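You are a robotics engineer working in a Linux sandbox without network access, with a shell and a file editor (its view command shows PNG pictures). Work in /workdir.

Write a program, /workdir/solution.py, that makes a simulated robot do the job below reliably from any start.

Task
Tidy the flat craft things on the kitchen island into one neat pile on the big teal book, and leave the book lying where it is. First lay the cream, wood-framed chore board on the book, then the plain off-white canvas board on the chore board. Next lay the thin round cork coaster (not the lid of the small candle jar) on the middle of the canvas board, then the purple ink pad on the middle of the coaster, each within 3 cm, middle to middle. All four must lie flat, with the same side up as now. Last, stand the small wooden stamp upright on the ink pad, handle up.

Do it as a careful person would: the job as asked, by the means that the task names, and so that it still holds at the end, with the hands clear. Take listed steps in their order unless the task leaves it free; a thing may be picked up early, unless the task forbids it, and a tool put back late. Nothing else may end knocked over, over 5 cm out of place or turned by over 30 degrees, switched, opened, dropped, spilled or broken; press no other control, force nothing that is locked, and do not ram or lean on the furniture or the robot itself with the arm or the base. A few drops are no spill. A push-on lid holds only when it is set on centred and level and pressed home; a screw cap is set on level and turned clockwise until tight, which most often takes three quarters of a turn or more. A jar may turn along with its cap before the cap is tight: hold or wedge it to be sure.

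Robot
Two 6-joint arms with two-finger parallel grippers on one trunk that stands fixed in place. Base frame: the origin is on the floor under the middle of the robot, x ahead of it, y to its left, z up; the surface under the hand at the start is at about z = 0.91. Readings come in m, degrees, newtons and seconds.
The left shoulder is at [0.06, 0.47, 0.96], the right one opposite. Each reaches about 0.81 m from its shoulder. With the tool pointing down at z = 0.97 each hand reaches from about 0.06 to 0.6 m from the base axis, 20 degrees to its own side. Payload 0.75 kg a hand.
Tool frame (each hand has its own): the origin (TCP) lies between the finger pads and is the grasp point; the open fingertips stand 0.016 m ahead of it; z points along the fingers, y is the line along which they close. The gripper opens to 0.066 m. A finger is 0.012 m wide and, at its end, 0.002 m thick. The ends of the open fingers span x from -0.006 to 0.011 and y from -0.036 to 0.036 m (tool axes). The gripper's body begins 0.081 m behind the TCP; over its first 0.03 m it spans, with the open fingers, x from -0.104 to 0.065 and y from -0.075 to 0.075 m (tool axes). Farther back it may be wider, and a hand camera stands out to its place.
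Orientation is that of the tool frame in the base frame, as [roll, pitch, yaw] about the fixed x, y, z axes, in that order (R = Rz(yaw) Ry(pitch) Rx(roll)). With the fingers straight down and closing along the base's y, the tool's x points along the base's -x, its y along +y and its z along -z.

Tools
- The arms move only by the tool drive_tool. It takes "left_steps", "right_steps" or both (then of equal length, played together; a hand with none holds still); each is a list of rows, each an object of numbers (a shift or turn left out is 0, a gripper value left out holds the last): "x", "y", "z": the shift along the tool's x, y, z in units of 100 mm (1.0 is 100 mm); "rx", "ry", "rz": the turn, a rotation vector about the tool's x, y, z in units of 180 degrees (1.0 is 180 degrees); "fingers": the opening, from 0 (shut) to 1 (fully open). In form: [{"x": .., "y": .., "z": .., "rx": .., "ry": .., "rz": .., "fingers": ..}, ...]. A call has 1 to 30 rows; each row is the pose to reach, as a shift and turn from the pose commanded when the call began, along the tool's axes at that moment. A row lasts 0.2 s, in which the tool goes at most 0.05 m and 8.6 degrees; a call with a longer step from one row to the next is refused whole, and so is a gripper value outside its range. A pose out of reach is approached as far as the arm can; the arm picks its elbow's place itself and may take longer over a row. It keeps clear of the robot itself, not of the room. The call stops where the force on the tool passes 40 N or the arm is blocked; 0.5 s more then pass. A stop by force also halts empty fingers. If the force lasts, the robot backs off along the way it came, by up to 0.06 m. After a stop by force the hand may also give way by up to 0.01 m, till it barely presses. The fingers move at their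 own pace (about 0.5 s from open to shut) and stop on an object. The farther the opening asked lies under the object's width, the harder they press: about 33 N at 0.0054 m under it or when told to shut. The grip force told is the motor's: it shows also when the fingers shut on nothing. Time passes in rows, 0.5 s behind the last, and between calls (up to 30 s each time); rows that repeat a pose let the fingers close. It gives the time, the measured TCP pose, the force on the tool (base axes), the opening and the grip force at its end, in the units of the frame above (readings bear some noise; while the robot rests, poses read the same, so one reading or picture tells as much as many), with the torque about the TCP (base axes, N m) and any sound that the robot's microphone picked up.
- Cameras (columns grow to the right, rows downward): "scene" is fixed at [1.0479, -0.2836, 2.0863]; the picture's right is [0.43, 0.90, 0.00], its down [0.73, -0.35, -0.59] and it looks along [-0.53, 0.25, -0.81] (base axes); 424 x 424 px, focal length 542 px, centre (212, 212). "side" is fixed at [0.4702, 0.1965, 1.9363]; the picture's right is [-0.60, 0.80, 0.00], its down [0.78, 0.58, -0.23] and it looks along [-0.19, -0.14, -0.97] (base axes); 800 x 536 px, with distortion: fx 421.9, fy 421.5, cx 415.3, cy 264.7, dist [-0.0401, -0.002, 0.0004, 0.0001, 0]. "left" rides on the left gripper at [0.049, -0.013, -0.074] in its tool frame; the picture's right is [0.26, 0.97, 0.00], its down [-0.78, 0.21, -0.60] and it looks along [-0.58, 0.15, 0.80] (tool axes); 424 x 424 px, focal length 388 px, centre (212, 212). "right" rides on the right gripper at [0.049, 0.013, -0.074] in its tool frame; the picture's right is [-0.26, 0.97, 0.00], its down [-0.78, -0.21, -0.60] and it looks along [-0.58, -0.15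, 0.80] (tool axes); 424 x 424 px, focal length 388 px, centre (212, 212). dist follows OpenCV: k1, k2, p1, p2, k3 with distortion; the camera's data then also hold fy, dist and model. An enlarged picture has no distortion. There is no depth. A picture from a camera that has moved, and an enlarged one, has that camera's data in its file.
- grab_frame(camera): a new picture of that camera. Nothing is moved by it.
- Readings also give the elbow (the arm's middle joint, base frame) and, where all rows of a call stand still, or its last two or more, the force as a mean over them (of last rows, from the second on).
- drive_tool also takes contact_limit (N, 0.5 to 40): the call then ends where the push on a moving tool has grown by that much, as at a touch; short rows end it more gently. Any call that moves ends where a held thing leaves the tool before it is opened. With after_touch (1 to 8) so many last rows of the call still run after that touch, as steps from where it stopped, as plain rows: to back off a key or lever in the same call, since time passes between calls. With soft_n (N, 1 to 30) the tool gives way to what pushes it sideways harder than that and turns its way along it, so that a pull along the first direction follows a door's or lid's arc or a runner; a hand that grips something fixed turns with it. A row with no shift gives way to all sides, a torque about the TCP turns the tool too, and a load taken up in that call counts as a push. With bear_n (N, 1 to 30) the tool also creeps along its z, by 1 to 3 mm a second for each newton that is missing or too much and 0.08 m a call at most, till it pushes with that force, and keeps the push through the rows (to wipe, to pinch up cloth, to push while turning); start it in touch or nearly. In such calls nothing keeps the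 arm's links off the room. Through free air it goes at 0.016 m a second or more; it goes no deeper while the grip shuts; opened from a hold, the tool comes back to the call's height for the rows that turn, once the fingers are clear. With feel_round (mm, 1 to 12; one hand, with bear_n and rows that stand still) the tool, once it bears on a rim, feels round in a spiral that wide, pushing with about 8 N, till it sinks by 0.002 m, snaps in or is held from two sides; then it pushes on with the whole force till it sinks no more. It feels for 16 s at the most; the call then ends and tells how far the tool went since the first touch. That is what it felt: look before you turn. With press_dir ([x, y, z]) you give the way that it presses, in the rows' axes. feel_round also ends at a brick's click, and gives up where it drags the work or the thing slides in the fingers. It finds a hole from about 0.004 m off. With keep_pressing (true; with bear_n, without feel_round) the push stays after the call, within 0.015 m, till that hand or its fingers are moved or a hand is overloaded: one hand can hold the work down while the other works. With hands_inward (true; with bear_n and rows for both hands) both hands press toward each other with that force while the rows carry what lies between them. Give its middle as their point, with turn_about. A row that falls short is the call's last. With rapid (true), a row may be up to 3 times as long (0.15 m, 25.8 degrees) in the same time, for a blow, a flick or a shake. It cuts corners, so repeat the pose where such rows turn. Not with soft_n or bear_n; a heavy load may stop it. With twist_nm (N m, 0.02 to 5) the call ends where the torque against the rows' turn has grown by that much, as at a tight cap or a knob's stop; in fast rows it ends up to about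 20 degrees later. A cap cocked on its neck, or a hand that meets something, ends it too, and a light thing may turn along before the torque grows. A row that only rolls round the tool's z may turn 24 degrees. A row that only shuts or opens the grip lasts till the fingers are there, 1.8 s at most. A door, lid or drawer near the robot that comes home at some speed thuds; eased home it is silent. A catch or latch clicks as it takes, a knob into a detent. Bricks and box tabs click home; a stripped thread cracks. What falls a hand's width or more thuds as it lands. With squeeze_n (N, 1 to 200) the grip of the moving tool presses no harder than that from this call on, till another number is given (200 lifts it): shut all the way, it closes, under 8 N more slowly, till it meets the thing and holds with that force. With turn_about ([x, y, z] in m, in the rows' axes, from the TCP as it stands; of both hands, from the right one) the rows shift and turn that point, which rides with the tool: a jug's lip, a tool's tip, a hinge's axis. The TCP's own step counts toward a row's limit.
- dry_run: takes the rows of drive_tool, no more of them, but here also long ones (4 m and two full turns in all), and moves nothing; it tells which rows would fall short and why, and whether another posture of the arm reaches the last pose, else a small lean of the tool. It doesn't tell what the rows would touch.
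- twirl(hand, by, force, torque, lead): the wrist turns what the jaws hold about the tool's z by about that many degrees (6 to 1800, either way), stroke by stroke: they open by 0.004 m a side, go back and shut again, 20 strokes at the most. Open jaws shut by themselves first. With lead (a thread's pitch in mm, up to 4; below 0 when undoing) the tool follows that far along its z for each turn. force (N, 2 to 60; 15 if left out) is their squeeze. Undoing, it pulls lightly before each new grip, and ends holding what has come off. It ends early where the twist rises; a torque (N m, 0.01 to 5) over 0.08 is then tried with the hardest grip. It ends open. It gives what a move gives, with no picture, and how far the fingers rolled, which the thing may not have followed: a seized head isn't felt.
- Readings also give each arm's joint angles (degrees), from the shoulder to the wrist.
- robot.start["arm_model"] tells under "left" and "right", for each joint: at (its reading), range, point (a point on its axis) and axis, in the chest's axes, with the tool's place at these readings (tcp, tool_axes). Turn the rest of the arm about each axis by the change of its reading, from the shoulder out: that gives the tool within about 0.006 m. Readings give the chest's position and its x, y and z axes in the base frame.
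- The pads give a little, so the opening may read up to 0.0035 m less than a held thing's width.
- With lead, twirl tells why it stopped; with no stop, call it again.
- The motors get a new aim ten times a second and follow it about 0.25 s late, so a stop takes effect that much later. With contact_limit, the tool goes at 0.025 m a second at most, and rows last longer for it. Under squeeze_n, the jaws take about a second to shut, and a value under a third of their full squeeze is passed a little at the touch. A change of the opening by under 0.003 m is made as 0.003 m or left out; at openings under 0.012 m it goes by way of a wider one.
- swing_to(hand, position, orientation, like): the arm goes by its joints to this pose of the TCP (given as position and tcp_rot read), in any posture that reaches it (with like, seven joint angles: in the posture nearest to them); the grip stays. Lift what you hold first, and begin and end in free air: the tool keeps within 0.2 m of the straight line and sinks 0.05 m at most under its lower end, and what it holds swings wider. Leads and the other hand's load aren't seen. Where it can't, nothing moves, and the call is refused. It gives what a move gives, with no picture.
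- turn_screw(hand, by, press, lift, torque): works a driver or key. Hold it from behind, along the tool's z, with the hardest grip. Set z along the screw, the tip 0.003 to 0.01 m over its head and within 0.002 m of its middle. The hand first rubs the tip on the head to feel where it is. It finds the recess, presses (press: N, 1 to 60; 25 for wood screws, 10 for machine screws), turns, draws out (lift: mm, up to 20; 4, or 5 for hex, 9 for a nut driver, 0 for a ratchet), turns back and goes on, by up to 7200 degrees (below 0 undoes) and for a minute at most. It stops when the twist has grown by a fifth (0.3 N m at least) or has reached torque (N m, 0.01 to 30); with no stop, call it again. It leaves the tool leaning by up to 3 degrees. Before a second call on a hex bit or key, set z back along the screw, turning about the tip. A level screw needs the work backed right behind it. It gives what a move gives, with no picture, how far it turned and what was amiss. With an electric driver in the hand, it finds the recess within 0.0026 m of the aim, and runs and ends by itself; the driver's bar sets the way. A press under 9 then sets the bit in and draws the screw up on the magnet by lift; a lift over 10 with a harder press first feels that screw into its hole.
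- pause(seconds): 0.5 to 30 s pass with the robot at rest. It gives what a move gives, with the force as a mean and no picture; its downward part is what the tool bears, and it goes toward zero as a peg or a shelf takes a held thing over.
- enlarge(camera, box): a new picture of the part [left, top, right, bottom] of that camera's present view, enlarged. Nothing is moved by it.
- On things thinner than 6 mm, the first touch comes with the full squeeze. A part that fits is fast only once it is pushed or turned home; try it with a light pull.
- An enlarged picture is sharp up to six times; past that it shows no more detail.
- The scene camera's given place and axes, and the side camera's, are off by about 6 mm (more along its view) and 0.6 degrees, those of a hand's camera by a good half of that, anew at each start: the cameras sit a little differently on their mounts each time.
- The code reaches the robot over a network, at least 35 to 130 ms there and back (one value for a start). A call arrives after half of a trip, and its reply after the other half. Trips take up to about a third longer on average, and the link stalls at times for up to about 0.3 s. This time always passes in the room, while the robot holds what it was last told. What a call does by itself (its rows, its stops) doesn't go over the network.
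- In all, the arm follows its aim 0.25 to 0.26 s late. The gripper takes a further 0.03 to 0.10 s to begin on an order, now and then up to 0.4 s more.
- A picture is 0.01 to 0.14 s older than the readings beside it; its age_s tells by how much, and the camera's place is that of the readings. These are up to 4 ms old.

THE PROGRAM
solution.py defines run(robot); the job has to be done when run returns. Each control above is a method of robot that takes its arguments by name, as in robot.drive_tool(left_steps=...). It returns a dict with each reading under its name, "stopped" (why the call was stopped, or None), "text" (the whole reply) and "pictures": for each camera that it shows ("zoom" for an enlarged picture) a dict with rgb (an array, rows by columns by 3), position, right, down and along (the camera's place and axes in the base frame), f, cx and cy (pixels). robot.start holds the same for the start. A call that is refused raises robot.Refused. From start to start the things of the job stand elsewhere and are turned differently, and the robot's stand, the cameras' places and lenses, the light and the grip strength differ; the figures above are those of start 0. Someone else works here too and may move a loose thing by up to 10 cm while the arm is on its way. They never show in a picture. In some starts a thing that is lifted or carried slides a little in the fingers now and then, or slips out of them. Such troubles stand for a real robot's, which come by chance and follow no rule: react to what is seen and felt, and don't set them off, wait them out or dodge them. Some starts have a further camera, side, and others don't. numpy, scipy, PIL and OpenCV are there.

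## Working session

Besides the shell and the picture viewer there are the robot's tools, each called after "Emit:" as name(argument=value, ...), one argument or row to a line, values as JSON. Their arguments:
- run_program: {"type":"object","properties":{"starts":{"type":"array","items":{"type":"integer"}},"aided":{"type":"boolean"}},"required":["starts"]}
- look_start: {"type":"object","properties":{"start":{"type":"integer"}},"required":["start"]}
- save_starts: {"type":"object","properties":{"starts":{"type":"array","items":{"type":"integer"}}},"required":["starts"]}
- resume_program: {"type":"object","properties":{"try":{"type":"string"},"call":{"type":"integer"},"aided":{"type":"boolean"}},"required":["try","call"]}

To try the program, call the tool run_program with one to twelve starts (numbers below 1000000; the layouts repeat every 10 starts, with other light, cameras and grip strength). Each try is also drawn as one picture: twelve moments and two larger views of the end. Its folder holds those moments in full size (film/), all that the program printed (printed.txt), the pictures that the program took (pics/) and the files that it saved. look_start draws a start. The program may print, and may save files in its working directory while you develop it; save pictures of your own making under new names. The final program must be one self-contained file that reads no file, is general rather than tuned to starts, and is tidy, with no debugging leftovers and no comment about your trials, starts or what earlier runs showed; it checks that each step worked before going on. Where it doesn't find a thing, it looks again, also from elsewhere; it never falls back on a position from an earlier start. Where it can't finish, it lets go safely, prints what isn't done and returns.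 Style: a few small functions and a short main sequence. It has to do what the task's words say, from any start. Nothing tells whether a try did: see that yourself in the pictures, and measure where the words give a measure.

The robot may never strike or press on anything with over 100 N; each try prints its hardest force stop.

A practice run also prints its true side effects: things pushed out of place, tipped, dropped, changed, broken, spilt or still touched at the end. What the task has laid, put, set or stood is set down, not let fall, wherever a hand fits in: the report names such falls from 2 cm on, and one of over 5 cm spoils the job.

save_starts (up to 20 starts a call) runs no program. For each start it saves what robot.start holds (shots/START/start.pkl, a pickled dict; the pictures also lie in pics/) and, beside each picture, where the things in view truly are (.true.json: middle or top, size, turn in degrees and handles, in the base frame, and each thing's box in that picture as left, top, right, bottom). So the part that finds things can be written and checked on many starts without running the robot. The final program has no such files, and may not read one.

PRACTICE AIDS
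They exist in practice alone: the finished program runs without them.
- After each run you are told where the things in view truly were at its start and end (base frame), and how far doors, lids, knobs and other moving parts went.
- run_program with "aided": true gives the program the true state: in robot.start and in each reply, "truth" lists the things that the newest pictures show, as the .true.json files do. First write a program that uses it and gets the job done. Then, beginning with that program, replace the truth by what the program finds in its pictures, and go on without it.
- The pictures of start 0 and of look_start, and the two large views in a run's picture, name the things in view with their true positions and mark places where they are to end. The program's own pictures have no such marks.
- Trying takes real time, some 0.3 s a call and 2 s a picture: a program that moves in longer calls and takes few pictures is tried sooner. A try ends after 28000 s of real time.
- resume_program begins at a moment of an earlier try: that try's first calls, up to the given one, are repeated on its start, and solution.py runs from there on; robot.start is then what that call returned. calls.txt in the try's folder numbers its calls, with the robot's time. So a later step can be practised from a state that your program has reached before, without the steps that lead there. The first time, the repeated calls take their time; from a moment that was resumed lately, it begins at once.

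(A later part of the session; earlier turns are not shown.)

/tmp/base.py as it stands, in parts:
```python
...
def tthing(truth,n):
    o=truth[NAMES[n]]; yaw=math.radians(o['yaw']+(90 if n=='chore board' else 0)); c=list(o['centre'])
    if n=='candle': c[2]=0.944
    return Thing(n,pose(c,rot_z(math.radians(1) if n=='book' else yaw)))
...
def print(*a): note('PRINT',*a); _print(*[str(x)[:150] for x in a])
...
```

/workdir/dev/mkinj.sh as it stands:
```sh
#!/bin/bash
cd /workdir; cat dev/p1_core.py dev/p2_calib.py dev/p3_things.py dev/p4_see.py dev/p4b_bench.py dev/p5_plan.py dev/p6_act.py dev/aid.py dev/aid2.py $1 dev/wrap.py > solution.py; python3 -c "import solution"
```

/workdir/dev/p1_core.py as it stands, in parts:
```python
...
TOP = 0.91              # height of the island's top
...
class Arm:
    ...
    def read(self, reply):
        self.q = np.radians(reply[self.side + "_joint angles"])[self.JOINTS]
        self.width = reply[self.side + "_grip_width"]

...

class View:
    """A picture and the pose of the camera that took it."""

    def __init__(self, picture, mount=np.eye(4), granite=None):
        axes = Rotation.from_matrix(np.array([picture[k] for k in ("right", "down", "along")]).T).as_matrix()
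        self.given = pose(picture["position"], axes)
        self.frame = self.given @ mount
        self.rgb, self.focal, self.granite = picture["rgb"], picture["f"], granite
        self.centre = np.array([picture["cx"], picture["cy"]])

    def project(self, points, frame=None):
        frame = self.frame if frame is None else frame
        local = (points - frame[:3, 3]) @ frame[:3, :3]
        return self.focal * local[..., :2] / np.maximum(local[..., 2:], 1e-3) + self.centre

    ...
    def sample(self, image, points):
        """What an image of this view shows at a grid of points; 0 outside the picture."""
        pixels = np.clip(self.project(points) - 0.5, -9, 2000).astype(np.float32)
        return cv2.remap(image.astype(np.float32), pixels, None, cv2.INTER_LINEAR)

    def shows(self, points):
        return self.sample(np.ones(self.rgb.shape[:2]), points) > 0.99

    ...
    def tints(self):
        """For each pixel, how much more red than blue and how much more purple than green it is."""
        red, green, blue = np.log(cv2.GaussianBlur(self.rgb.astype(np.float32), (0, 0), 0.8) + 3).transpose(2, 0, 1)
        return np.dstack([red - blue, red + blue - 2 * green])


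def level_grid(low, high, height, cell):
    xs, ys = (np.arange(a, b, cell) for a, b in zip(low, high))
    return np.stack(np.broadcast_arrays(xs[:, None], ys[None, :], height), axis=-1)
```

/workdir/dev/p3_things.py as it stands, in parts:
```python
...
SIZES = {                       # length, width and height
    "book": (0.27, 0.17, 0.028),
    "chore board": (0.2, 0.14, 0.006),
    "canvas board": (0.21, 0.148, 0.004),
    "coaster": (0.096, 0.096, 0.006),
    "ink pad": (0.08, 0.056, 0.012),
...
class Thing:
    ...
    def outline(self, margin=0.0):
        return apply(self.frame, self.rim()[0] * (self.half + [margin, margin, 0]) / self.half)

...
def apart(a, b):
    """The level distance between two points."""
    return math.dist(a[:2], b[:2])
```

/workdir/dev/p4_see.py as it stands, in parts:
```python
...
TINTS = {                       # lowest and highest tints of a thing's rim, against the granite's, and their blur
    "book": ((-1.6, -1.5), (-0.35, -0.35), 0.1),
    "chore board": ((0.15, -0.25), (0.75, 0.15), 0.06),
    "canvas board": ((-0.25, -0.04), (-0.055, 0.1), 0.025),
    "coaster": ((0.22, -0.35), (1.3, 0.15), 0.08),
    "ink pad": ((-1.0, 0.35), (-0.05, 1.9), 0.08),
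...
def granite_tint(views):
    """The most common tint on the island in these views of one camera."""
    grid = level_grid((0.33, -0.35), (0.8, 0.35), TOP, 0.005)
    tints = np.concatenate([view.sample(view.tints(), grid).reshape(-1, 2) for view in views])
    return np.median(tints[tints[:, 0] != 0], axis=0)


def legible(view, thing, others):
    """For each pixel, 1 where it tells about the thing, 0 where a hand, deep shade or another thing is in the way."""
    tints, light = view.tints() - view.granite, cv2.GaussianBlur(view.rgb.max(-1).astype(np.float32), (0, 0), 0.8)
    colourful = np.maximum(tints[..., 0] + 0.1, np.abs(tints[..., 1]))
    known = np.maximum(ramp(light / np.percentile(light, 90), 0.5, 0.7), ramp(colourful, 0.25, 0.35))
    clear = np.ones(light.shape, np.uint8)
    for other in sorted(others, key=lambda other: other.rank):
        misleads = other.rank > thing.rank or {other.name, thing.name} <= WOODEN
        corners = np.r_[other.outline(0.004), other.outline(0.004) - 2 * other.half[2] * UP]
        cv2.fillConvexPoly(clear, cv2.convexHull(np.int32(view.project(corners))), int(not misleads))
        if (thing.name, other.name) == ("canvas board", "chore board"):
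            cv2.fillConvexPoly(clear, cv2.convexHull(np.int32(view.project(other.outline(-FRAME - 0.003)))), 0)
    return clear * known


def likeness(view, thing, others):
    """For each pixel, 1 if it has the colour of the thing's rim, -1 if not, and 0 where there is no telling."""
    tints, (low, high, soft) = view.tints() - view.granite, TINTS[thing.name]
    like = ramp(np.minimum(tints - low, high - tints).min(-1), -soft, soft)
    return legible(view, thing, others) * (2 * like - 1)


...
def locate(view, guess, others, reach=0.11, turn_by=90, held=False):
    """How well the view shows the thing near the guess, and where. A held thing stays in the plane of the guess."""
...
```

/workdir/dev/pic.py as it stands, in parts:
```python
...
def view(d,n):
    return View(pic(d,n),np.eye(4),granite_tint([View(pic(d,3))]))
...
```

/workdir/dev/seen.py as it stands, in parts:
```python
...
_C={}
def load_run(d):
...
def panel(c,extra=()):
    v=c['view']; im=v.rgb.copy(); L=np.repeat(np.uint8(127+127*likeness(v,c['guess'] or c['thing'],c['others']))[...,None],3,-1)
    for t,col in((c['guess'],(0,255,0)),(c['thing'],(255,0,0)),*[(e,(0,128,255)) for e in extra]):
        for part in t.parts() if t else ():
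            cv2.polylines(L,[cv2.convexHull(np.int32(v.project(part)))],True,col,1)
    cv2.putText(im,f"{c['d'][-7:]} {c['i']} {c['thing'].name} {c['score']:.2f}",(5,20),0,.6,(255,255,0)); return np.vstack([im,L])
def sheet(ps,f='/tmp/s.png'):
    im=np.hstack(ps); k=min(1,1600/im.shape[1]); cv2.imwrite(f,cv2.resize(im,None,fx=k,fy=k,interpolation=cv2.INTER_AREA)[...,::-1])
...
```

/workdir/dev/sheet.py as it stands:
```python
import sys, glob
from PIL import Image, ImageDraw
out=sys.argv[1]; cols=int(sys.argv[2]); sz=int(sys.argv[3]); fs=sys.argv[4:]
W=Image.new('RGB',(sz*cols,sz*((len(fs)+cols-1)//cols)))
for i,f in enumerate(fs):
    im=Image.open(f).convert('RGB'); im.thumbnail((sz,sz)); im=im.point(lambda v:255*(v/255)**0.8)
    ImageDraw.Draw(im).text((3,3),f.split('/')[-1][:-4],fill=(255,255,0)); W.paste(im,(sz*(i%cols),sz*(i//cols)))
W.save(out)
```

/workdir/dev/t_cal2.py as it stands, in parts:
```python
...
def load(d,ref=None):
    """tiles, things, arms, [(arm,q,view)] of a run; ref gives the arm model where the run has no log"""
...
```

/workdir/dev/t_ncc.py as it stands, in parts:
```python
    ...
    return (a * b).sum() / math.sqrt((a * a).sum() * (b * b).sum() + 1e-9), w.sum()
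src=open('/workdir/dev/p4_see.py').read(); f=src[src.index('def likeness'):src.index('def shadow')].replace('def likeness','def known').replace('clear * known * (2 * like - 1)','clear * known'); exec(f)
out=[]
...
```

```bash
cd /workdir && python3 dev/sheet.py /tmp/s.png 3 500 runs/030_start128/pics/000_scene.png runs/030_start128/pics/004_zoom.png runs/030_start128/pics/005_zoom.png runs/030_start128/pics/071_zoom.png runs/030_start128/pics/022_left.png runs/030_start128/pics/026_left.png; cat dev/lib.py | head -30
```

```text
import os,re,glob,pickle
_P=[p for p in os.environ.get('PARTS','p1_core p2_calib p3_things aid').split()]
exec('\n'.join(open(f'/workdir/dev/{p}.py').read() for p in _P))
def scene_corr(d):
    l=[x for x in open(d+'/notes.txt') if '] scene ' in x][0]; a,b=[eval(x) for x in re.findall(r'\[[^\]]*,[^\]]*\]',l)]
    return nudged(np.eye(4),np.r_[np.radians(a),b])
def frames(d,cam='zoom'):
    s,log=pickle.load(open(d+'/log.pkl','rb')); T={o['name']:o for o in s.get('truth',[])}
    for i,(n,k,r) in enumerate(log):
        for o in r.get('truth') or []: T[o['name']]=o
        if cam in (r.get('pictures') or {}): yield i,r['pictures'][cam],dict(T),{o['name'] for o in r.get('truth') or []}
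```

View /tmp/s.png

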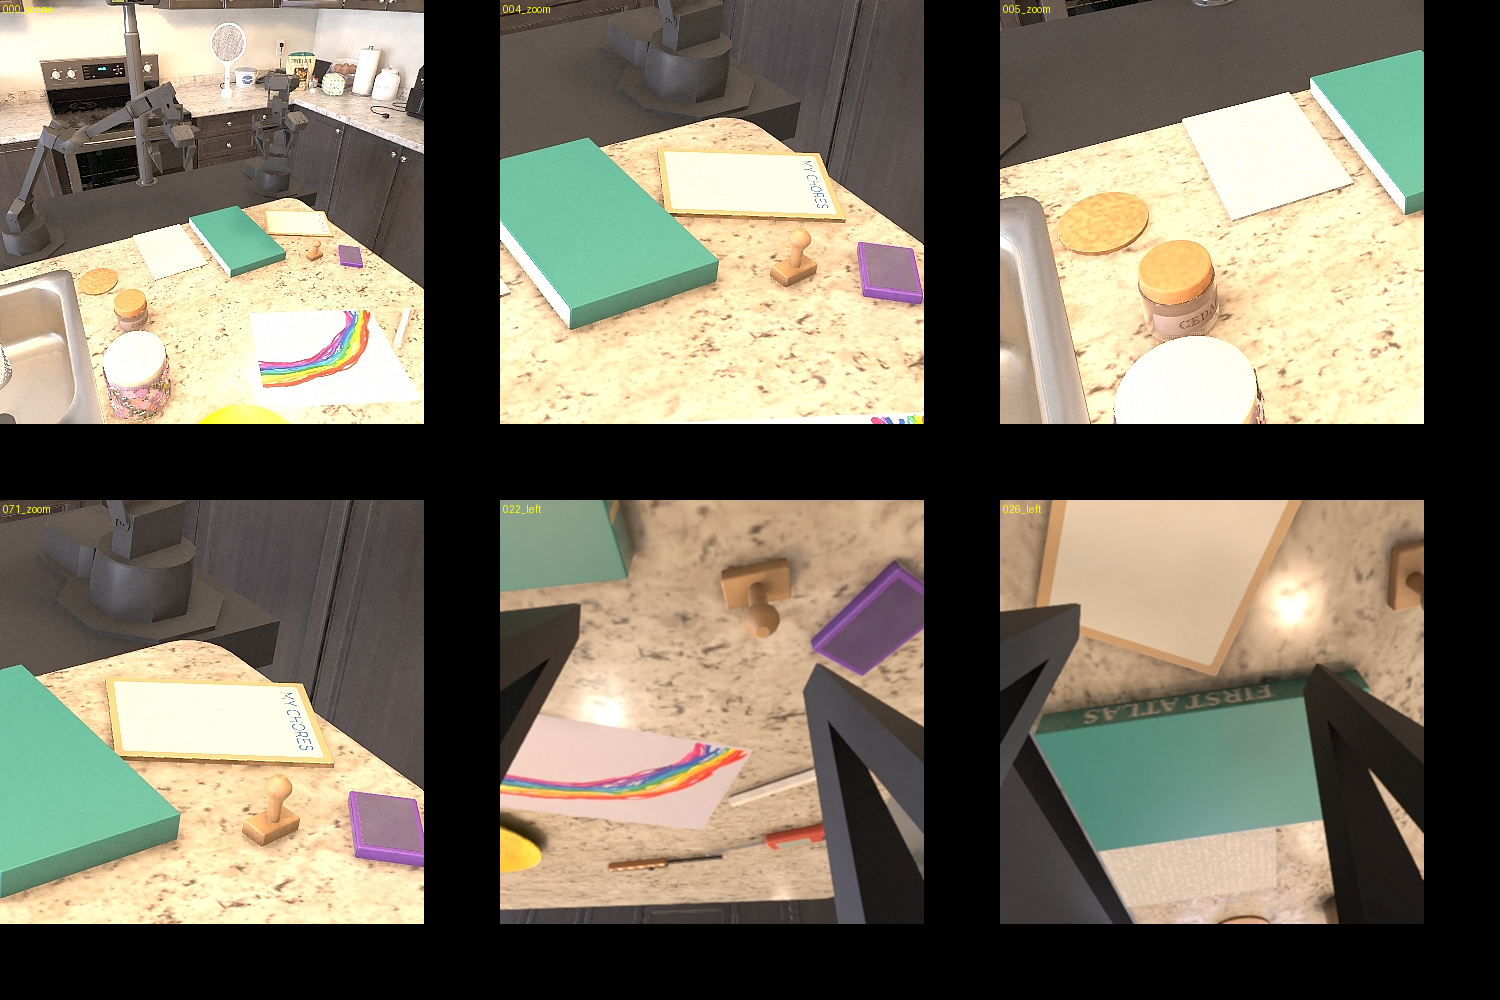

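```bash
cd /workdir && cat > dev/t_over.py <<'EOF'
exec(open('/workdir/dev/seen.py').read().rsplit("if __name__",1)[0])
import json
np.set_printoptions(precision=2,suppress=True,linewidth=200)
def stats(d):
    s,log=pickle.load(open(d+'/log.pkl','rb')); S=pickle.load(open(d+'/seen.pkl','rb')); T={o['name']:o for o in s['truth']}
    zs=[r['pictures']['zoom'] for n,k,r in log[:8] if n=='enlarge'][1:4]
    g=level_grid((.35,-.3),(.8,.3),TOP,.004)
    vs=[View(z,S['mount'],S['granite']['scene']) for z in zs]
    px=np.concatenate([v.sample(v.rgb,g)[v.shows(g)] for v in vs]); print(d,'granite',np.percentile(px,[25,50,75],axis=0).round().tolist(),S['granite']['scene'])
    for n in SIZES:
        t=tthing(T,n)
        pts=(t.outline(-.0045) if n!='stamp' else t.centre+np.array([[0,0,.018],[0,0,.02],[0.002,0,.018],[0,0,-.02]]))[None]
        for v in vs:
            if v.shows(pts).all():
                print('   ',n.ljust(14),np.median(v.sample(v.rgb,pts)[0],0).round(),np.median(v.sample(v.tints(),pts)[0],0)-v.granite,TINTS[n]); break
for d in sys.argv[1:]: stats(d)
EOF
python3 dev/t_over.py runs/030_* runs/029_start1[0-4]*
```

```text
runs/030_start128 granite [[214.0, 190.0, 148.0], [253.0, 234.0, 175.0], [255.0, 253.0, 199.0]] [ 0.27 -0.2 ]
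    chore board    [254. 217. 131.] [ 0.32 -0.06] ((0.15, -0.25), (0.75, 0.15), 0.06)
    canvas board   [254. 254. 232.] [-0.17  0.14] ((-0.25, -0.04), (-0.055, 0.1), 0.025)
    coaster        [255. 212. 120.] [ 0.47 -0.14] ((0.22, -0.35), (1.3, 0.15), 0.08)
    ink pad        [169. 106. 154.] [-0.16  0.72] ((-1.0, 0.35), (-0.05, 1.9), 0.08)
    stamp          [254. 221. 141.] [ 0.32 -0.1 ] ((0.21, -0.22), (0.8, 0.15), 0.06)
    candle         [255. 202. 106.] [ 0.56 -0.16] ((0.24, -0.35), (1.3, 0.2), 0.08)
runs/030_start131 granite [[96.0, 115.0, 96.0], [178.0, 145.0, 113.0], [198.0, 163.0, 130.0]] [ 0.41 -0.04]
    book           [ 54. 111.  93.] [-0.92 -0.83] ((-1.6, -1.5), (-0.35, -0.35), 0.1)
    chore board    [196. 142.  89.] [ 0.31 -0.09] ((0.15, -0.25), (0.75, 0.15), 0.06)
    canvas board   [210. 186. 162.] [-0.14  0.03] ((-0.25, -0.04), (-0.055, 0.1), 0.025)
    coaster        [191. 124.  74.] [ 0.54 -0.05] ((0.22, -0.35), (1.3, 0.15), 0.08)
    ink pad        [105.  59. 116.] [-0.5   1.16] ((-1.0, 0.35), (-0.05, 1.9), 0.08)
    stamp          [136.  89.  53.] [ 0.54 -0.08] ((0.21, -0.22), (0.8, 0.15), 0.06)
    candle         [200. 121.  71.] [0.6 0. ] ((0.24, -0.35), (1.3, 0.2), 0.08)
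runs/030_start149 granite [[136.0, 125.0, 99.0], [193.0, 154.0, 116.0], [215.0, 175.0, 136.0]] [ 0.46 -0.06]
    chore board    [200. 145.  91.] [ 0.26 -0.06] ((0.15, -0.25), (0.75, 0.15), 0.06)
    canvas board   [222. 191. 160.] [-0.13  0.04] ((-0.25, -0.04), (-0.055, 0.1), 0.025)
    coaster        [204. 128.  68.] [ 0.59 -0.09] ((0.22, -0.35), (1.3, 0.15), 0.08)
    ink pad        [105.  66.  88.] [-0.37  0.6 ] ((-1.0, 0.35), (-0.05, 1.9), 0.08)
    stamp          [179. 119.  68.] [ 0.47 -0.08] ((0.21, -0.22), (0.8, 0.15), 0.06)
    candle         [213. 127.  66.] [ 0.7  -0.05] ((0.24, -0.35), (1.3, 0.2), 0.08)
runs/030_start151 granite [[107.0, 134.0, 111.0], [192.0, 165.0, 130.0], [214.0, 186.0, 149.0]] [ 0.36 -0.09]
    book           [ 59. 129. 108.] [-0.91 -0.8 ] ((-1.6, -1.5), (-0.35, -0.35), 0.1)
    chore board    [210. 159.  98.] [ 0.38 -0.11] ((0.15, -0.25), (0.75, 0.15), 0.06)
    canvas board   [219. 202. 176.] [-0.13  0.02] ((-0.25, -0.04), (-0.055, 0.1), 0.025)
    coaster        [207. 144.  85.] [ 0.52 -0.05] ((0.22, -0.35), (1.3, 0.15), 0.08)
    ink pad        [71. 47. 80.] [-0.47  1.04] ((-1.0, 0.35), (-0.05, 1.9), 0.08)
    stamp          [141.  98.  56.] [ 0.52 -0.07] ((0.21, -0.22), (0.8, 0.15), 0.06)
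runs/030_start164 granite [[90.0, 121.0, 97.0], [183.0, 152.0, 115.0], [202.0, 169.0, 132.0]] [ 0.42 -0.09]
    book           [ 60. 118.  97.] [-0.89 -0.75] ((-1.6, -1.5), (-0.35, -0.35), 0.1)
    canvas board   [215. 191. 163.] [-0.14  0.03] ((-0.25, -0.04), (-0.055, 0.1), 0.025)
    coaster        [197. 134.  79.] [ 0.48 -0.03] ((0.22, -0.35), (1.3, 0.15), 0.08)
    ink pad        [106.  57. 110.] [-0.45  0.87] ((-1.0, 0.35), (-0.05, 1.9), 0.08)
    stamp          [161. 112.  67.] [ 0.43 -0.05] ((0.21, -0.22), (0.8, 0.15), 0.06)
runs/030_start188 granite [[119.0, 115.0, 93.0], [178.0, 147.0, 113.0], [194.0, 163.0, 128.0]] [ 0.41 -0.08]
    book           [ 51. 111.  89.] [-0.77 -0.71] ((-1.6, -1.5), (-0.35, -0.35), 0.1)
    chore board    [183. 137.  86.] [ 0.28 -0.07] ((0.15, -0.25), (0.75, 0.15), 0.06)
    canvas board   [196. 173. 147.] [-0.13  0.04] ((-0.25, -0.04), (-0.055, 0.1), 0.025)
    coaster        [190. 129.  77.] [ 0.5  -0.05] ((0.22, -0.35), (1.3, 0.15), 0.08)
    ink pad        [100.  57.  90.] [-0.48  0.9 ] ((-1.0, 0.35), (-0.05, 1.9), 0.08)
    stamp          [162. 113.  68.] [ 0.43 -0.08] ((0.21, -0.22), (0.8, 0.15), 0.06)
    candle         [197. 124.  74.] [0.54 0.01] ((0.24, -0.35), (1.3, 0.2), 0.08)
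runs/029_start101 granite [[133.0, 129.0, 103.0], [191.0, 154.0, 116.0], [213.0, 175.0, 137.0]] [ 0.43 -0.06]
    chore board    [206. 150.  98.] [ 0.23 -0.06] ((0.15, -0.25), (0.75, 0.15), 0.06)
    canvas board   [217. 188. 159.] [-0.12  0.04] ((-0.25, -0.04), (-0.055, 0.1), 0.025)
    coaster        [211. 137.  78.] [ 0.54 -0.07] ((0.22, -0.35), (1.3, 0.15), 0.08)
    ink pad        [102.  61.  95.] [-0.39  0.77] ((-1.0, 0.35), (-0.05, 1.9), 0.08)
    stamp          [189. 132.  82.] [ 0.38 -0.04] ((0.21, -0.22), (0.8, 0.15), 0.06)
    candle         [217. 132.  72.] [ 0.64 -0.03] ((0.24, -0.35), (1.3, 0.2), 0.08)
runs/029_start117 granite [[68.0, 128.0, 107.0], [184.0, 156.0, 123.0], [206.0, 178.0, 144.0]] [ 0.35 -0.08]
    book           [ 61. 124. 105.] [-0.87 -0.77] ((-1.6, -1.5), (-0.35, -0.35), 0.1)
    chore board    [199. 152.  98.] [ 0.32 -0.08] ((0.15, -0.25), (0.75, 0.15), 0.06)
    canvas board   [212. 195. 170.] [-0.14  0.03] ((-0.25, -0.04), (-0.055, 0.1), 0.025)
    coaster        [197. 135.  82.] [ 0.5  -0.04] ((0.22, -0.35), (1.3, 0.15), 0.08)
    ink pad        [112.  65. 133.] [-0.5   1.18] ((-1.0, 0.35), (-0.05, 1.9), 0.08)
    stamp          [145.  99.  57.] [ 0.57 -0.1 ] ((0.21, -0.22), (0.8, 0.15), 0.06)
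runs/029_start118 granite [[141.0, 122.0, 96.0], [191.0, 153.0, 115.0], [209.0, 172.0, 134.0]] [ 0.45 -0.07]
    book           [ 59. 116.  94.] [-0.87 -0.73] ((-1.6, -1.5), (-0.35, -0.35), 0.1)
    chore board    [190. 143.  98.] [ 0.19 -0.07] ((0.15, -0.25), (0.75, 0.15), 0.06)
    canvas board   [209. 180. 150.] [-0.14  0.04] ((-0.25, -0.04), (-0.055, 0.1), 0.025)
    coaster        [203. 135.  78.] [ 0.51 -0.07] ((0.22, -0.35), (1.3, 0.15), 0.08)
    ink pad        [102.  80.  97.] [-0.35  0.5 ] ((-1.0, 0.35), (-0.05, 1.9), 0.08)
    stamp          [181. 128.  82.] [ 0.32 -0.03] ((0.21, -0.22), (0.8, 0.15), 0.06)
    candle         [212. 132.  70.] [ 0.62 -0.04] ((0.24, -0.35), (1.3, 0.2), 0.08)
runs/029_start120 granite [[93.0, 105.0, 85.0], [163.0, 130.0, 99.0], [179.0, 145.0, 113.0]] [ 0.45 -0.04]
    chore board    [177. 124.  76.] [ 0.35 -0.07] ((0.15, -0.25), (0.75, 0.15), 0.06)
    canvas board   [181. 154. 131.] [-0.13  0.03] ((-0.25, -0.04), (-0.055, 0.1), 0.025)
    coaster        [167. 105.  62.] [0.47 0.  ] ((0.22, -0.35), (1.3, 0.15), 0.08)
    ink pad        [ 99.  57. 100.] [-0.44  0.98] ((-1.0, 0.35), (-0.05, 1.9), 0.08)
    stamp          [158. 103.  59.] [ 0.47 -0.06] ((0.21, -0.22), (0.8, 0.15), 0.06)
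    candle         [180. 110.  68.] [0.52 0.06] ((0.24, -0.35), (1.3, 0.2), 0.08)
runs/029_start127 granite [[109.0, 124.0, 98.0], [193.0, 151.0, 113.0], [214.0, 171.0, 132.0]] [ 0.48 -0.05]
    chore board    [212. 154. 101.] [ 0.27 -0.06] ((0.15, -0.25), (0.75, 0.15), 0.06)
    canvas board   [223. 189. 159.] [-0.14  0.05] ((-0.25, -0.04), (-0.055, 0.1), 0.025)
    coaster        [204. 127.  68.] [ 0.58 -0.08] ((0.22, -0.35), (1.3, 0.15), 0.08)
    ink pad        [109.  68. 109.] [-0.43  1.16] ((-1.0, 0.35), (-0.05, 1.9), 0.08)
    stamp          [211. 149.  95.] [ 0.32 -0.05] ((0.21, -0.22), (0.8, 0.15), 0.06)
    candle         [218. 126.  65.] [ 0.69 -0.04] ((0.24, -0.35), (1.3, 0.2), 0.08)
runs/029_start136 granite [[145.0, 113.0, 83.0], [186.0, 141.0, 99.0], [202.0, 157.0, 115.0]] [ 0.58 -0.07]
    book           [ 69. 108.  82.] [-0.77 -0.65] ((-1.6, -1.5), (-0.35, -0.35), 0.1)
    chore board    [181. 122.  68.] [ 0.36 -0.09] ((0.15, -0.25), (0.75, 0.15), 0.06)
    canvas board   [200. 163. 127.] [-0.13  0.04] ((-0.25, -0.04), (-0.055, 0.1), 0.025)
    coaster        [191. 116.  60.] [ 0.54 -0.06] ((0.22, -0.35), (1.3, 0.15), 0.08)
    ink pad        [90. 52. 76.] [-0.36  0.75] ((-1.0, 0.35), (-0.05, 1.9), 0.08)
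    stamp          [183. 119.  66.] [ 0.4  -0.06] ((0.21, -0.22), (0.8, 0.15), 0.06)
    candle         [200. 115.  58.] [ 0.63 -0.03] ((0.24, -0.35), (1.3, 0.2), 0.08)
runs/029_start138 granite [[121.0, 116.0, 93.0], [176.0, 140.0, 107.0], [195.0, 161.0, 130.0]] [ 0.44 -0.04]
    chore board    [176. 130.  84.] [ 0.17 -0.05] ((0.15, -0.25), (0.75, 0.15), 0.06)
    canvas board   [191. 161. 136.] [-0.13  0.04] ((-0.25, -0.04), (-0.055, 0.1), 0.025)
    coaster        [185. 123.  69.] [ 0.53 -0.06] ((0.22, -0.35), (1.3, 0.15), 0.08)
    ink pad        [72. 50. 79.] [-0.41  0.69] ((-1.0, 0.35), (-0.05, 1.9), 0.08)
    stamp          [167. 116.  74.] [ 0.35 -0.04] ((0.21, -0.22), (0.8, 0.15), 0.06)
    candle         [197. 120.  65.] [ 0.63 -0.03] ((0.24, -0.35), (1.3, 0.2), 0.08)
runs/029_start142 granite [[60.0, 82.0, 67.0], [125.0, 102.0, 79.0], [138.0, 116.0, 92.0]] [ 0.4  -0.05]
    book           [43. 82. 69.] [-0.82 -0.68] ((-1.6, -1.5), (-0.35, -0.35), 0.1)
    chore board    [132.  94.  58.] [ 0.39 -0.1 ] ((0.15, -0.25), (0.75, 0.15), 0.06)
    coaster        [130.  86.  54.] [0.45 0.02] ((0.22, -0.35), (1.3, 0.15), 0.08)
    ink pad        [80. 52. 80.] [-0.45  1.  ] ((-1.0, 0.35), (-0.05, 1.9), 0.08)
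    stamp          [78. 50. 25.] [ 0.64 -0.13] ((0.21, -0.22), (0.8, 0.15), 0.06)
    candle         [139.  87.  56.] [0.49 0.08] ((0.24, -0.35), (1.3, 0.2), 0.08)
runs/029_start144 granite [[119.0, 110.0, 88.0], [173.0, 136.0, 104.0], [193.0, 156.0, 124.0]] [ 0.47 -0.04]
    chore board    [178. 125.  73.] [ 0.33 -0.09] ((0.15, -0.25), (0.75, 0.15), 0.06)
    canvas board   [195. 165. 137.] [-0.12  0.03] ((-0.25, -0.04), (-0.055, 0.1), 0.025)
    coaster        [180. 116.  64.] [ 0.57 -0.07] ((0.22, -0.35), (1.3, 0.15), 0.08)
    ink pad        [ 98.  54. 106.] [-0.53  1.27] ((-1.0, 0.35), (-0.05, 1.9), 0.08)
    stamp          [164. 115.  79.] [0.26 0.01] ((0.21, -0.22), (0.8, 0.15), 0.06)
    candle         [193. 119.  64.] [ 0.65 -0.04] ((0.24, -0.35), (1.3, 0.2), 0.08)
```

```bash
cd /workdir && cat > dev/t_over2.py <<'EOF'
exec(open('/workdir/dev/seen.py').read().rsplit("if __name__",1)[0])
np.set_printoptions(precision=2,suppress=True,linewidth=200)
d='runs/030_start128'
s,log=pickle.load(open(d+'/log.pkl','rb')); S=pickle.load(open(d+'/seen.pkl','rb')); T={o['name']:o for o in s['truth']}
zs=[r['pictures']['zoom'] for n,k,r in log if n=='enlarge']
def mk(mode):
    def tints(self):
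        red,green,blue=np.log(self.rgb.astype(np.float32)+3).transpose(2,0,1)
        if mode>=2: green=np.where(self.rgb[...,1]>=250,np.maximum(green,blue+0.18),green)
        if mode>=1: red=np.where(self.rgb[...,0]>=250,np.maximum(red,2*green-blue-0.07),red)
        red,green,blue=np.log(cv2.GaussianBlur(np.exp(np.dstack([red,green,blue])),(0,0),0.8)).transpose(2,0,1)
        return np.dstack([red-blue,red+blue-2*green])
    return tints
rows=[]
for mode in (0,1,2):
    View.tints=mk(mode)
    g=granite_tint([View(zs[0],S['mount'])]); print(mode,g); row=[]
    for n in SIZES:
        t=tthing(T,n); oth=[tthing(T,m) for m in SIZES if m!=n]; out=[]
        for z in zs[1:]:
            v=View(z,S['mount'],g)
            if v.shows(t.outline(-0.005)[None]).mean()>.9 and np.linalg.norm(v.project(t.centre)-212)<150:
                sc,f=locate(v,t,oth); out.append((round(float(sc),2),round(1000*apart(f.centre,t.centre)))); last=v
                if len(out)>3: break
        print('   ',n,out)
        if n in('chore board','canvas board','stamp','coaster'): row.append(np.repeat(np.uint8(127+127*likeness(last,t,oth))[...,None],3,-1))
    rows.append(np.hstack(row))
cv2.imwrite('/tmp/s.png',np.vstack(rows))
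EOF
python3 dev/t_over2.py
```

```text
0 [ 0.27 -0.2 ]
    book [(0.44, 11), (0.45, 11)]
    chore board [(0.02, 9), (0.04, 9), (0.02, 9), (0.07, 9)]
    canvas board [(-0.27, 134), (-0.27, 125), (-0.26, 134), (-0.26, 129)]
    coaster [(0.75, 7), (0.74, 8), (0.75, 7), (0.73, 8)]
    ink pad [(0.48, 5), (0.52, 6), (0.49, 5), (0.52, 6)]
    stamp [(0.16, 5), (0.11, 6), (0.13, 8), (0.13, 8)]
    candle [(0.4, 8), (0.35, 8), (0.37, 8), (0.35, 8)]
1 [ 0.41 -0.08]
    book [(0.51, 9), (0.52, 9)]
    chore board [(0.39, 9), (0.39, 9), (0.38, 9), (0.38, 9)]
    canvas board [(-0.24, 129), (-0.24, 129), (-0.24, 119), (-0.24, 129)]
    coaster [(0.71, 5), (0.73, 6), (0.7, 5), (0.72, 6)]
    ink pad [(0.63, 8), (0.61, 9), (0.62, 8), (0.62, 9)]
    stamp [(0.8, 7), (0.81, 7), (0.81, 7), (0.81, 7)]
    candle [(0.56, 8), (0.53, 8), (0.56, 8), (0.54, 8)]
2 [ 0.41 -0.08]
    book [(0.56, 9), (0.57, 9)]
    chore board [(0.4, 9), (0.4, 9), (0.39, 9), (0.39, 9)]
    canvas board [(0.67, 3), (0.66, 2), (0.66, 2), (0.66, 2)]
    coaster [(0.7, 5), (0.73, 6), (0.69, 5), (0.71, 6)]
    ink pad [(0.63, 8), (0.62, 9), (0.62, 8), (0.62, 9)]
    stamp [(0.8, 7), (0.8, 7), (0.81, 7), (0.8, 7)]
    candle [(0.56, 8), (0.52, 8), (0.55, 8), (0.54, 8)]
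```

View /tmp/s.png

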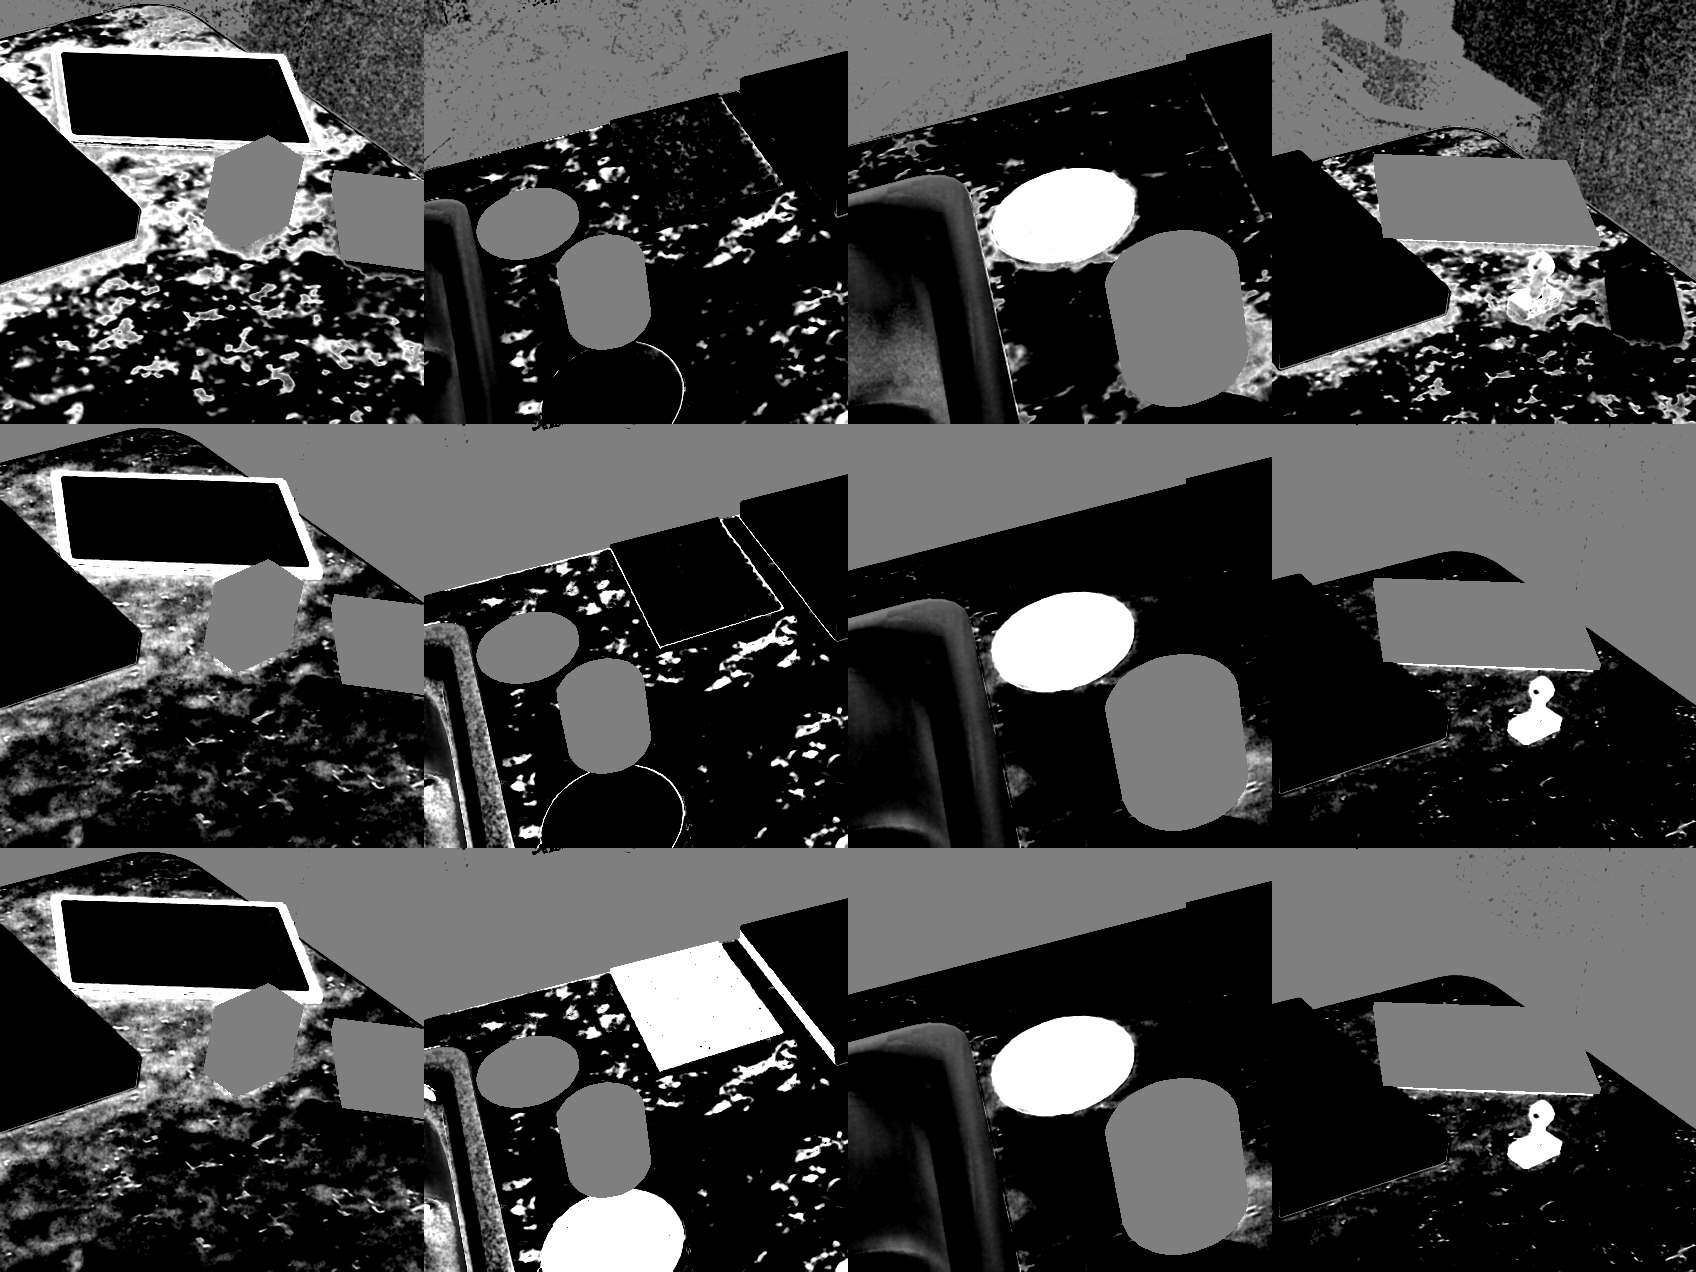

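```bash
cd /workdir && mkdir -p dev/old/v4 && cp dev/p*.py dev/old/v4/ && python3 - <<'EOF'
import re
p='dev/p1_core.py'; s=open(p).read()
s=s.replace('''class View:
    """A picture and the pose''','''def unclipped(rgb):
    """The picture with overexposed green and red raised to what they are likely to be on the warm-coloured island."""
    red, green, blue = rgb.astype(np.float32).transpose(2, 0, 1)
    green = np.where(green < 250, green, np.maximum(green, 1.2 * blue))
    red = np.where(red < 250, red, np.clip(0.93 * green ** 2 / (blue + 1), red, 400))
    return np.dstack([red, green, blue])


class View:
    """A picture and the pose''')
s=s.replace('''self.rgb, self.focal, self.granite = picture["rgb"], picture["f"], granite''','''self.rgb, self.focal, self.granite = unclipped(picture["rgb"]), picture["f"], granite''')
s=s.replace('''np.log(cv2.GaussianBlur(self.rgb.astype(np.float32), (0, 0), 0.8) + 3)''','''np.log(cv2.GaussianBlur(self.rgb, (0, 0), 0.8) + 3)''')
open(p,'w').write(s)
p='dev/p4_see.py'; s=open(p).read()
s=s.replace('''cv2.GaussianBlur(view.rgb.max(-1).astype(np.float32), (0, 0), 0.8)''','''cv2.GaussianBlur(view.rgb.max(-1), (0, 0), 0.8)''')
open(p,'w').write(s)
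p='dev/seen.py'; s=open(p).read()
s=s.replace("im=v.rgb.copy()","im=np.uint8(np.clip(v.rgb,0,255))")
open(p,'w').write(s)
EOF
cat > dev/t_reg.py <<'EOF'
# compares logged scores/positions with what the present code gives
exec(open('/workdir/dev/seen.py').read().rsplit("if __name__",1)[0])
for d in sys.argv[1:]:
    worst=[]; clip=0
    for c in load_run(d).values():
        v=c['view']; f=(v.rgb[...,0]>=250).mean(); clip=max(clip,f)
        if f<0.003: continue
        held='held' in c['tag']; g=c['guess'] or c['thing']
        s,t=locate(v,g,c['others'],0.03 if held else 0.11,18 if c['guess'] else 90,held)
        worst.append((round(float(s-c['score']),2),round(c['score'],2),round(1000*apart(t.centre,c['thing'].centre)),c['i'],c['tag'],t.name))
    print(d[-8:],'clip %.2f'%clip,len(worst),sorted(worst)[:2],[w for w in worst if w[2]>4 and w[1]>.12][:3],flush=True); _C.clear()
EOF
nproc; (python3 dev/t_reg.py runs/028_* > /tmp/r1.txt &  python3 dev/t_reg.py runs/029_* runs/030_* > /tmp/r2.txt; wait); cat /tmp/r1.txt /tmp/r2.txt
```

```text
2
start101 clip 0.14 78 [(-0.23, 0.75, 1, 84, 'check', 'canvas board'), (-0.22, 0.74, 1, 141, 'check', 'canvas board')] [(-0.11, 0.34, 66, 149, 'glance scene', 'canvas board'), (0.02, 0.38, 7, 407, 'check', 'canvas board')]
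start107 clip 0.01 1 [(0.0, 0.56, 0, 287, 'glance hand', 'ink pad')] []
start118 clip 0.06 29 [(-0.02, 0.31, 0, 153, 'glance scene', 'canvas board'), (-0.01, 0.8, 0, 70, 'check', 'coaster')] []
start126 clip 0.12 67 [(-0.1, 0.51, 0, 144, 'check', 'canvas board'), (-0.1, 0.56, 0, 125, 'check', 'canvas board')] [(-0.0, 0.44, 8, 48, 'check', 'book'), (-0.06, 0.29, 69, 130, 'glance scene', 'canvas board'), (-0.02, 0.23, 79, 135, 'glance scene', 'canvas board')]
start132 clip 0.07 22 [(0.0, 0.14, 0, 222, 'glance scene', 'coaster'), (0.0, 0.31, 0, 220, 'glance scene', 'coaster')] []
start143 clip 0.20 115 [(-0.11, 0.52, 0, 372, 'check', 'canvas board'), (-0.11, 0.57, 1, 289, 'check', 'canvas board')] []
start155 clip 0.04 77 [(-0.06, 0.57, 0, 185, 'check', 'canvas board'), (-0.03, 0.65, 0, 303, 'check', 'ink pad')] []
start162 clip 0.12 18 [(0.0, 0.3, 0, 199, 'glance scene', 'coaster'), (0.0, 0.49, 0, 197, 'glance scene', 'coaster')] []
start173 clip 0.09 62 [(-0.08, 0.41, 0, 179, 'glance scene', 'canvas board'), (-0.07, 0.41, 0, 177, 'glance scene', 'canvas board')] []
start191 clip 0.01 22 [(-0.03, 0.27, 0, 344, 'check', 'candle'), (-0.02, 0.26, 2, 100, 'check', 'candle')] []
start196 clip 0.06 47 [(-0.01, 0.3, 0, 151, 'glance scene', 'canvas board'), (-0.01, 0.45, 0, 128, 'check', 'book')] []
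_start83 clip 0.04 3 [(0.07, -0.0, 141, 359, 'glance hand', 'stamp'), (0.1, -0.0, 132, 332, 'glance hand', 'stamp')] []
start101 clip 0.14 73 [(-0.24, 0.75, 1, 70, 'check', 'canvas board'), (-0.24, 0.75, 1, 125, 'check', 'canvas board')] [(0.04, 0.26, 68, 151, 'glance still', 'canvas board'), (-0.01, 0.32, 80, 158, 'glance scene', 'canvas board')]
start117 clip 0.00 0 [] []
start118 clip 0.06 28 [(0.0, 0.03, 0, 221, 'glance still', 'coaster'), (0.0, 0.03, 0, 225, 'glance still', 'coaster')] []
start120 clip 0.04 43 [(-0.01, 0.6, 0, 203, 'check', 'book'), (-0.01, 0.6, 0, 261, 'check', 'book')] []
start127 clip 0.14 37 [(0.0, 0.36, 3, 169, 'glance still', 'chore board'), (0.0, 0.43, 0, 194, 'glance still', 'canvas board')] []
start136 clip 0.09 53 [(-0.06, 0.48, 0, 154, 'check', 'book'), (-0.03, 0.4, 0, 191, 'check', 'book')] [(0.05, 0.23, 72, 143, 'glance scene', 'canvas board'), (-0.01, 0.43, 6, 346, 'check', 'canvas board')]
start138 clip 0.01 1 [(0.0, 0.61, 0, 313, 'glance hand', 'stamp')] []
start142 clip 0.05 2 [(0.0, 0.61, 0, 310, 'glance hand', 'stamp'), (0.09, 0.04, 77, 279, 'glance hand', 'ink pad')] []
start144 clip 0.00 0 [] []
start150 clip 0.01 1 [(0.0, 0.58, 0, 327, 'glance hand', 'stamp')] []
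start167 clip 0.00 0 [] []
start196 clip 0.06 42 [(-0.02, 0.45, 0, 137, 'check', 'book'), (-0.02, 0.55, 1, 84, 'check', 'book')] []
start128 clip 0.86 16 [(-0.22, 0.65, 1, 55, 'check', 'coaster'), (-0.06, 0.44, 88, 53, 'check', 'stamp')] [(0.23, 0.14, 6, 49, 'check', 'stamp'), (0.24, 0.15, 6, 51, 'check', 'stamp'), (-0.06, 0.44, 88, 53, 'check', 'stamp')]
start131 clip 0.01 20 [(0.0, 0.56, 0, 223, 'check', 'candle'), (0.0, 0.57, 0, 64, 'check', 'candle')] []
start149 clip 0.14 42 [(-0.03, 0.77, 1, 104, 'check', 'ink pad'), (-0.03, 0.77, 1, 139, 'check', 'ink pad')] []
start151 clip 0.01 25 [(0.0, 0.55, 0, 97, 'glance still', 'book'), (0.0, 0.59, 0, 57, 'check', 'candle')] []
start164 clip 0.01 1 [(0.0, 0.58, 0, 313, 'glance hand', 'stamp')] []
start188 clip 0.00 0 [] []
```

```bash
cd /workdir && cat > /tmp/t.py <<'EOF'
exec(open('/workdir/dev/seen.py').read().rsplit("if __name__",1)[0])
ps=[]
for old in (0,1):
    _C.clear()
    if old: unclipped=lambda rgb: rgb.astype(np.float32)
    for d,i in (('029_start101',70),('028_start143',372)):
        c=load_run('/workdir/runs/'+d)[i]; ps.append(panel(c)); v=c['view']; t=c['thing']
        print(np.median(v.sample(v.rgb,t.outline(-.01)[None])[0],0),v.granite,np.percentile(v.sample(v.tints(),t.outline(-.01)[None])[0]-v.granite,[10,50,90],axis=0).round(2).tolist())
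sheet(ps)
EOF
python3 /tmp/t.py
```

```text
[221.59375 191.67676 162.12695] [ 0.43466723 -0.06371808] [[-0.14, 0.03], [-0.12, 0.04], [-0.11, 0.05]]
[234.60449 203.07812 168.58789] [ 0.41483885 -0.07214151] [[-0.11, 0.02], [-0.09, 0.03], [-0.08, 0.04]]
[221.59375 191.67676 162.12695] [ 0.43466723 -0.06371808] [[-0.14, 0.03], [-0.12, 0.04], [-0.11, 0.05]]
[234.60449 203.07812 168.58789] [ 0.41483885 -0.07214151] [[-0.11, 0.02], [-0.09, 0.03], [-0.08, 0.04]]
```

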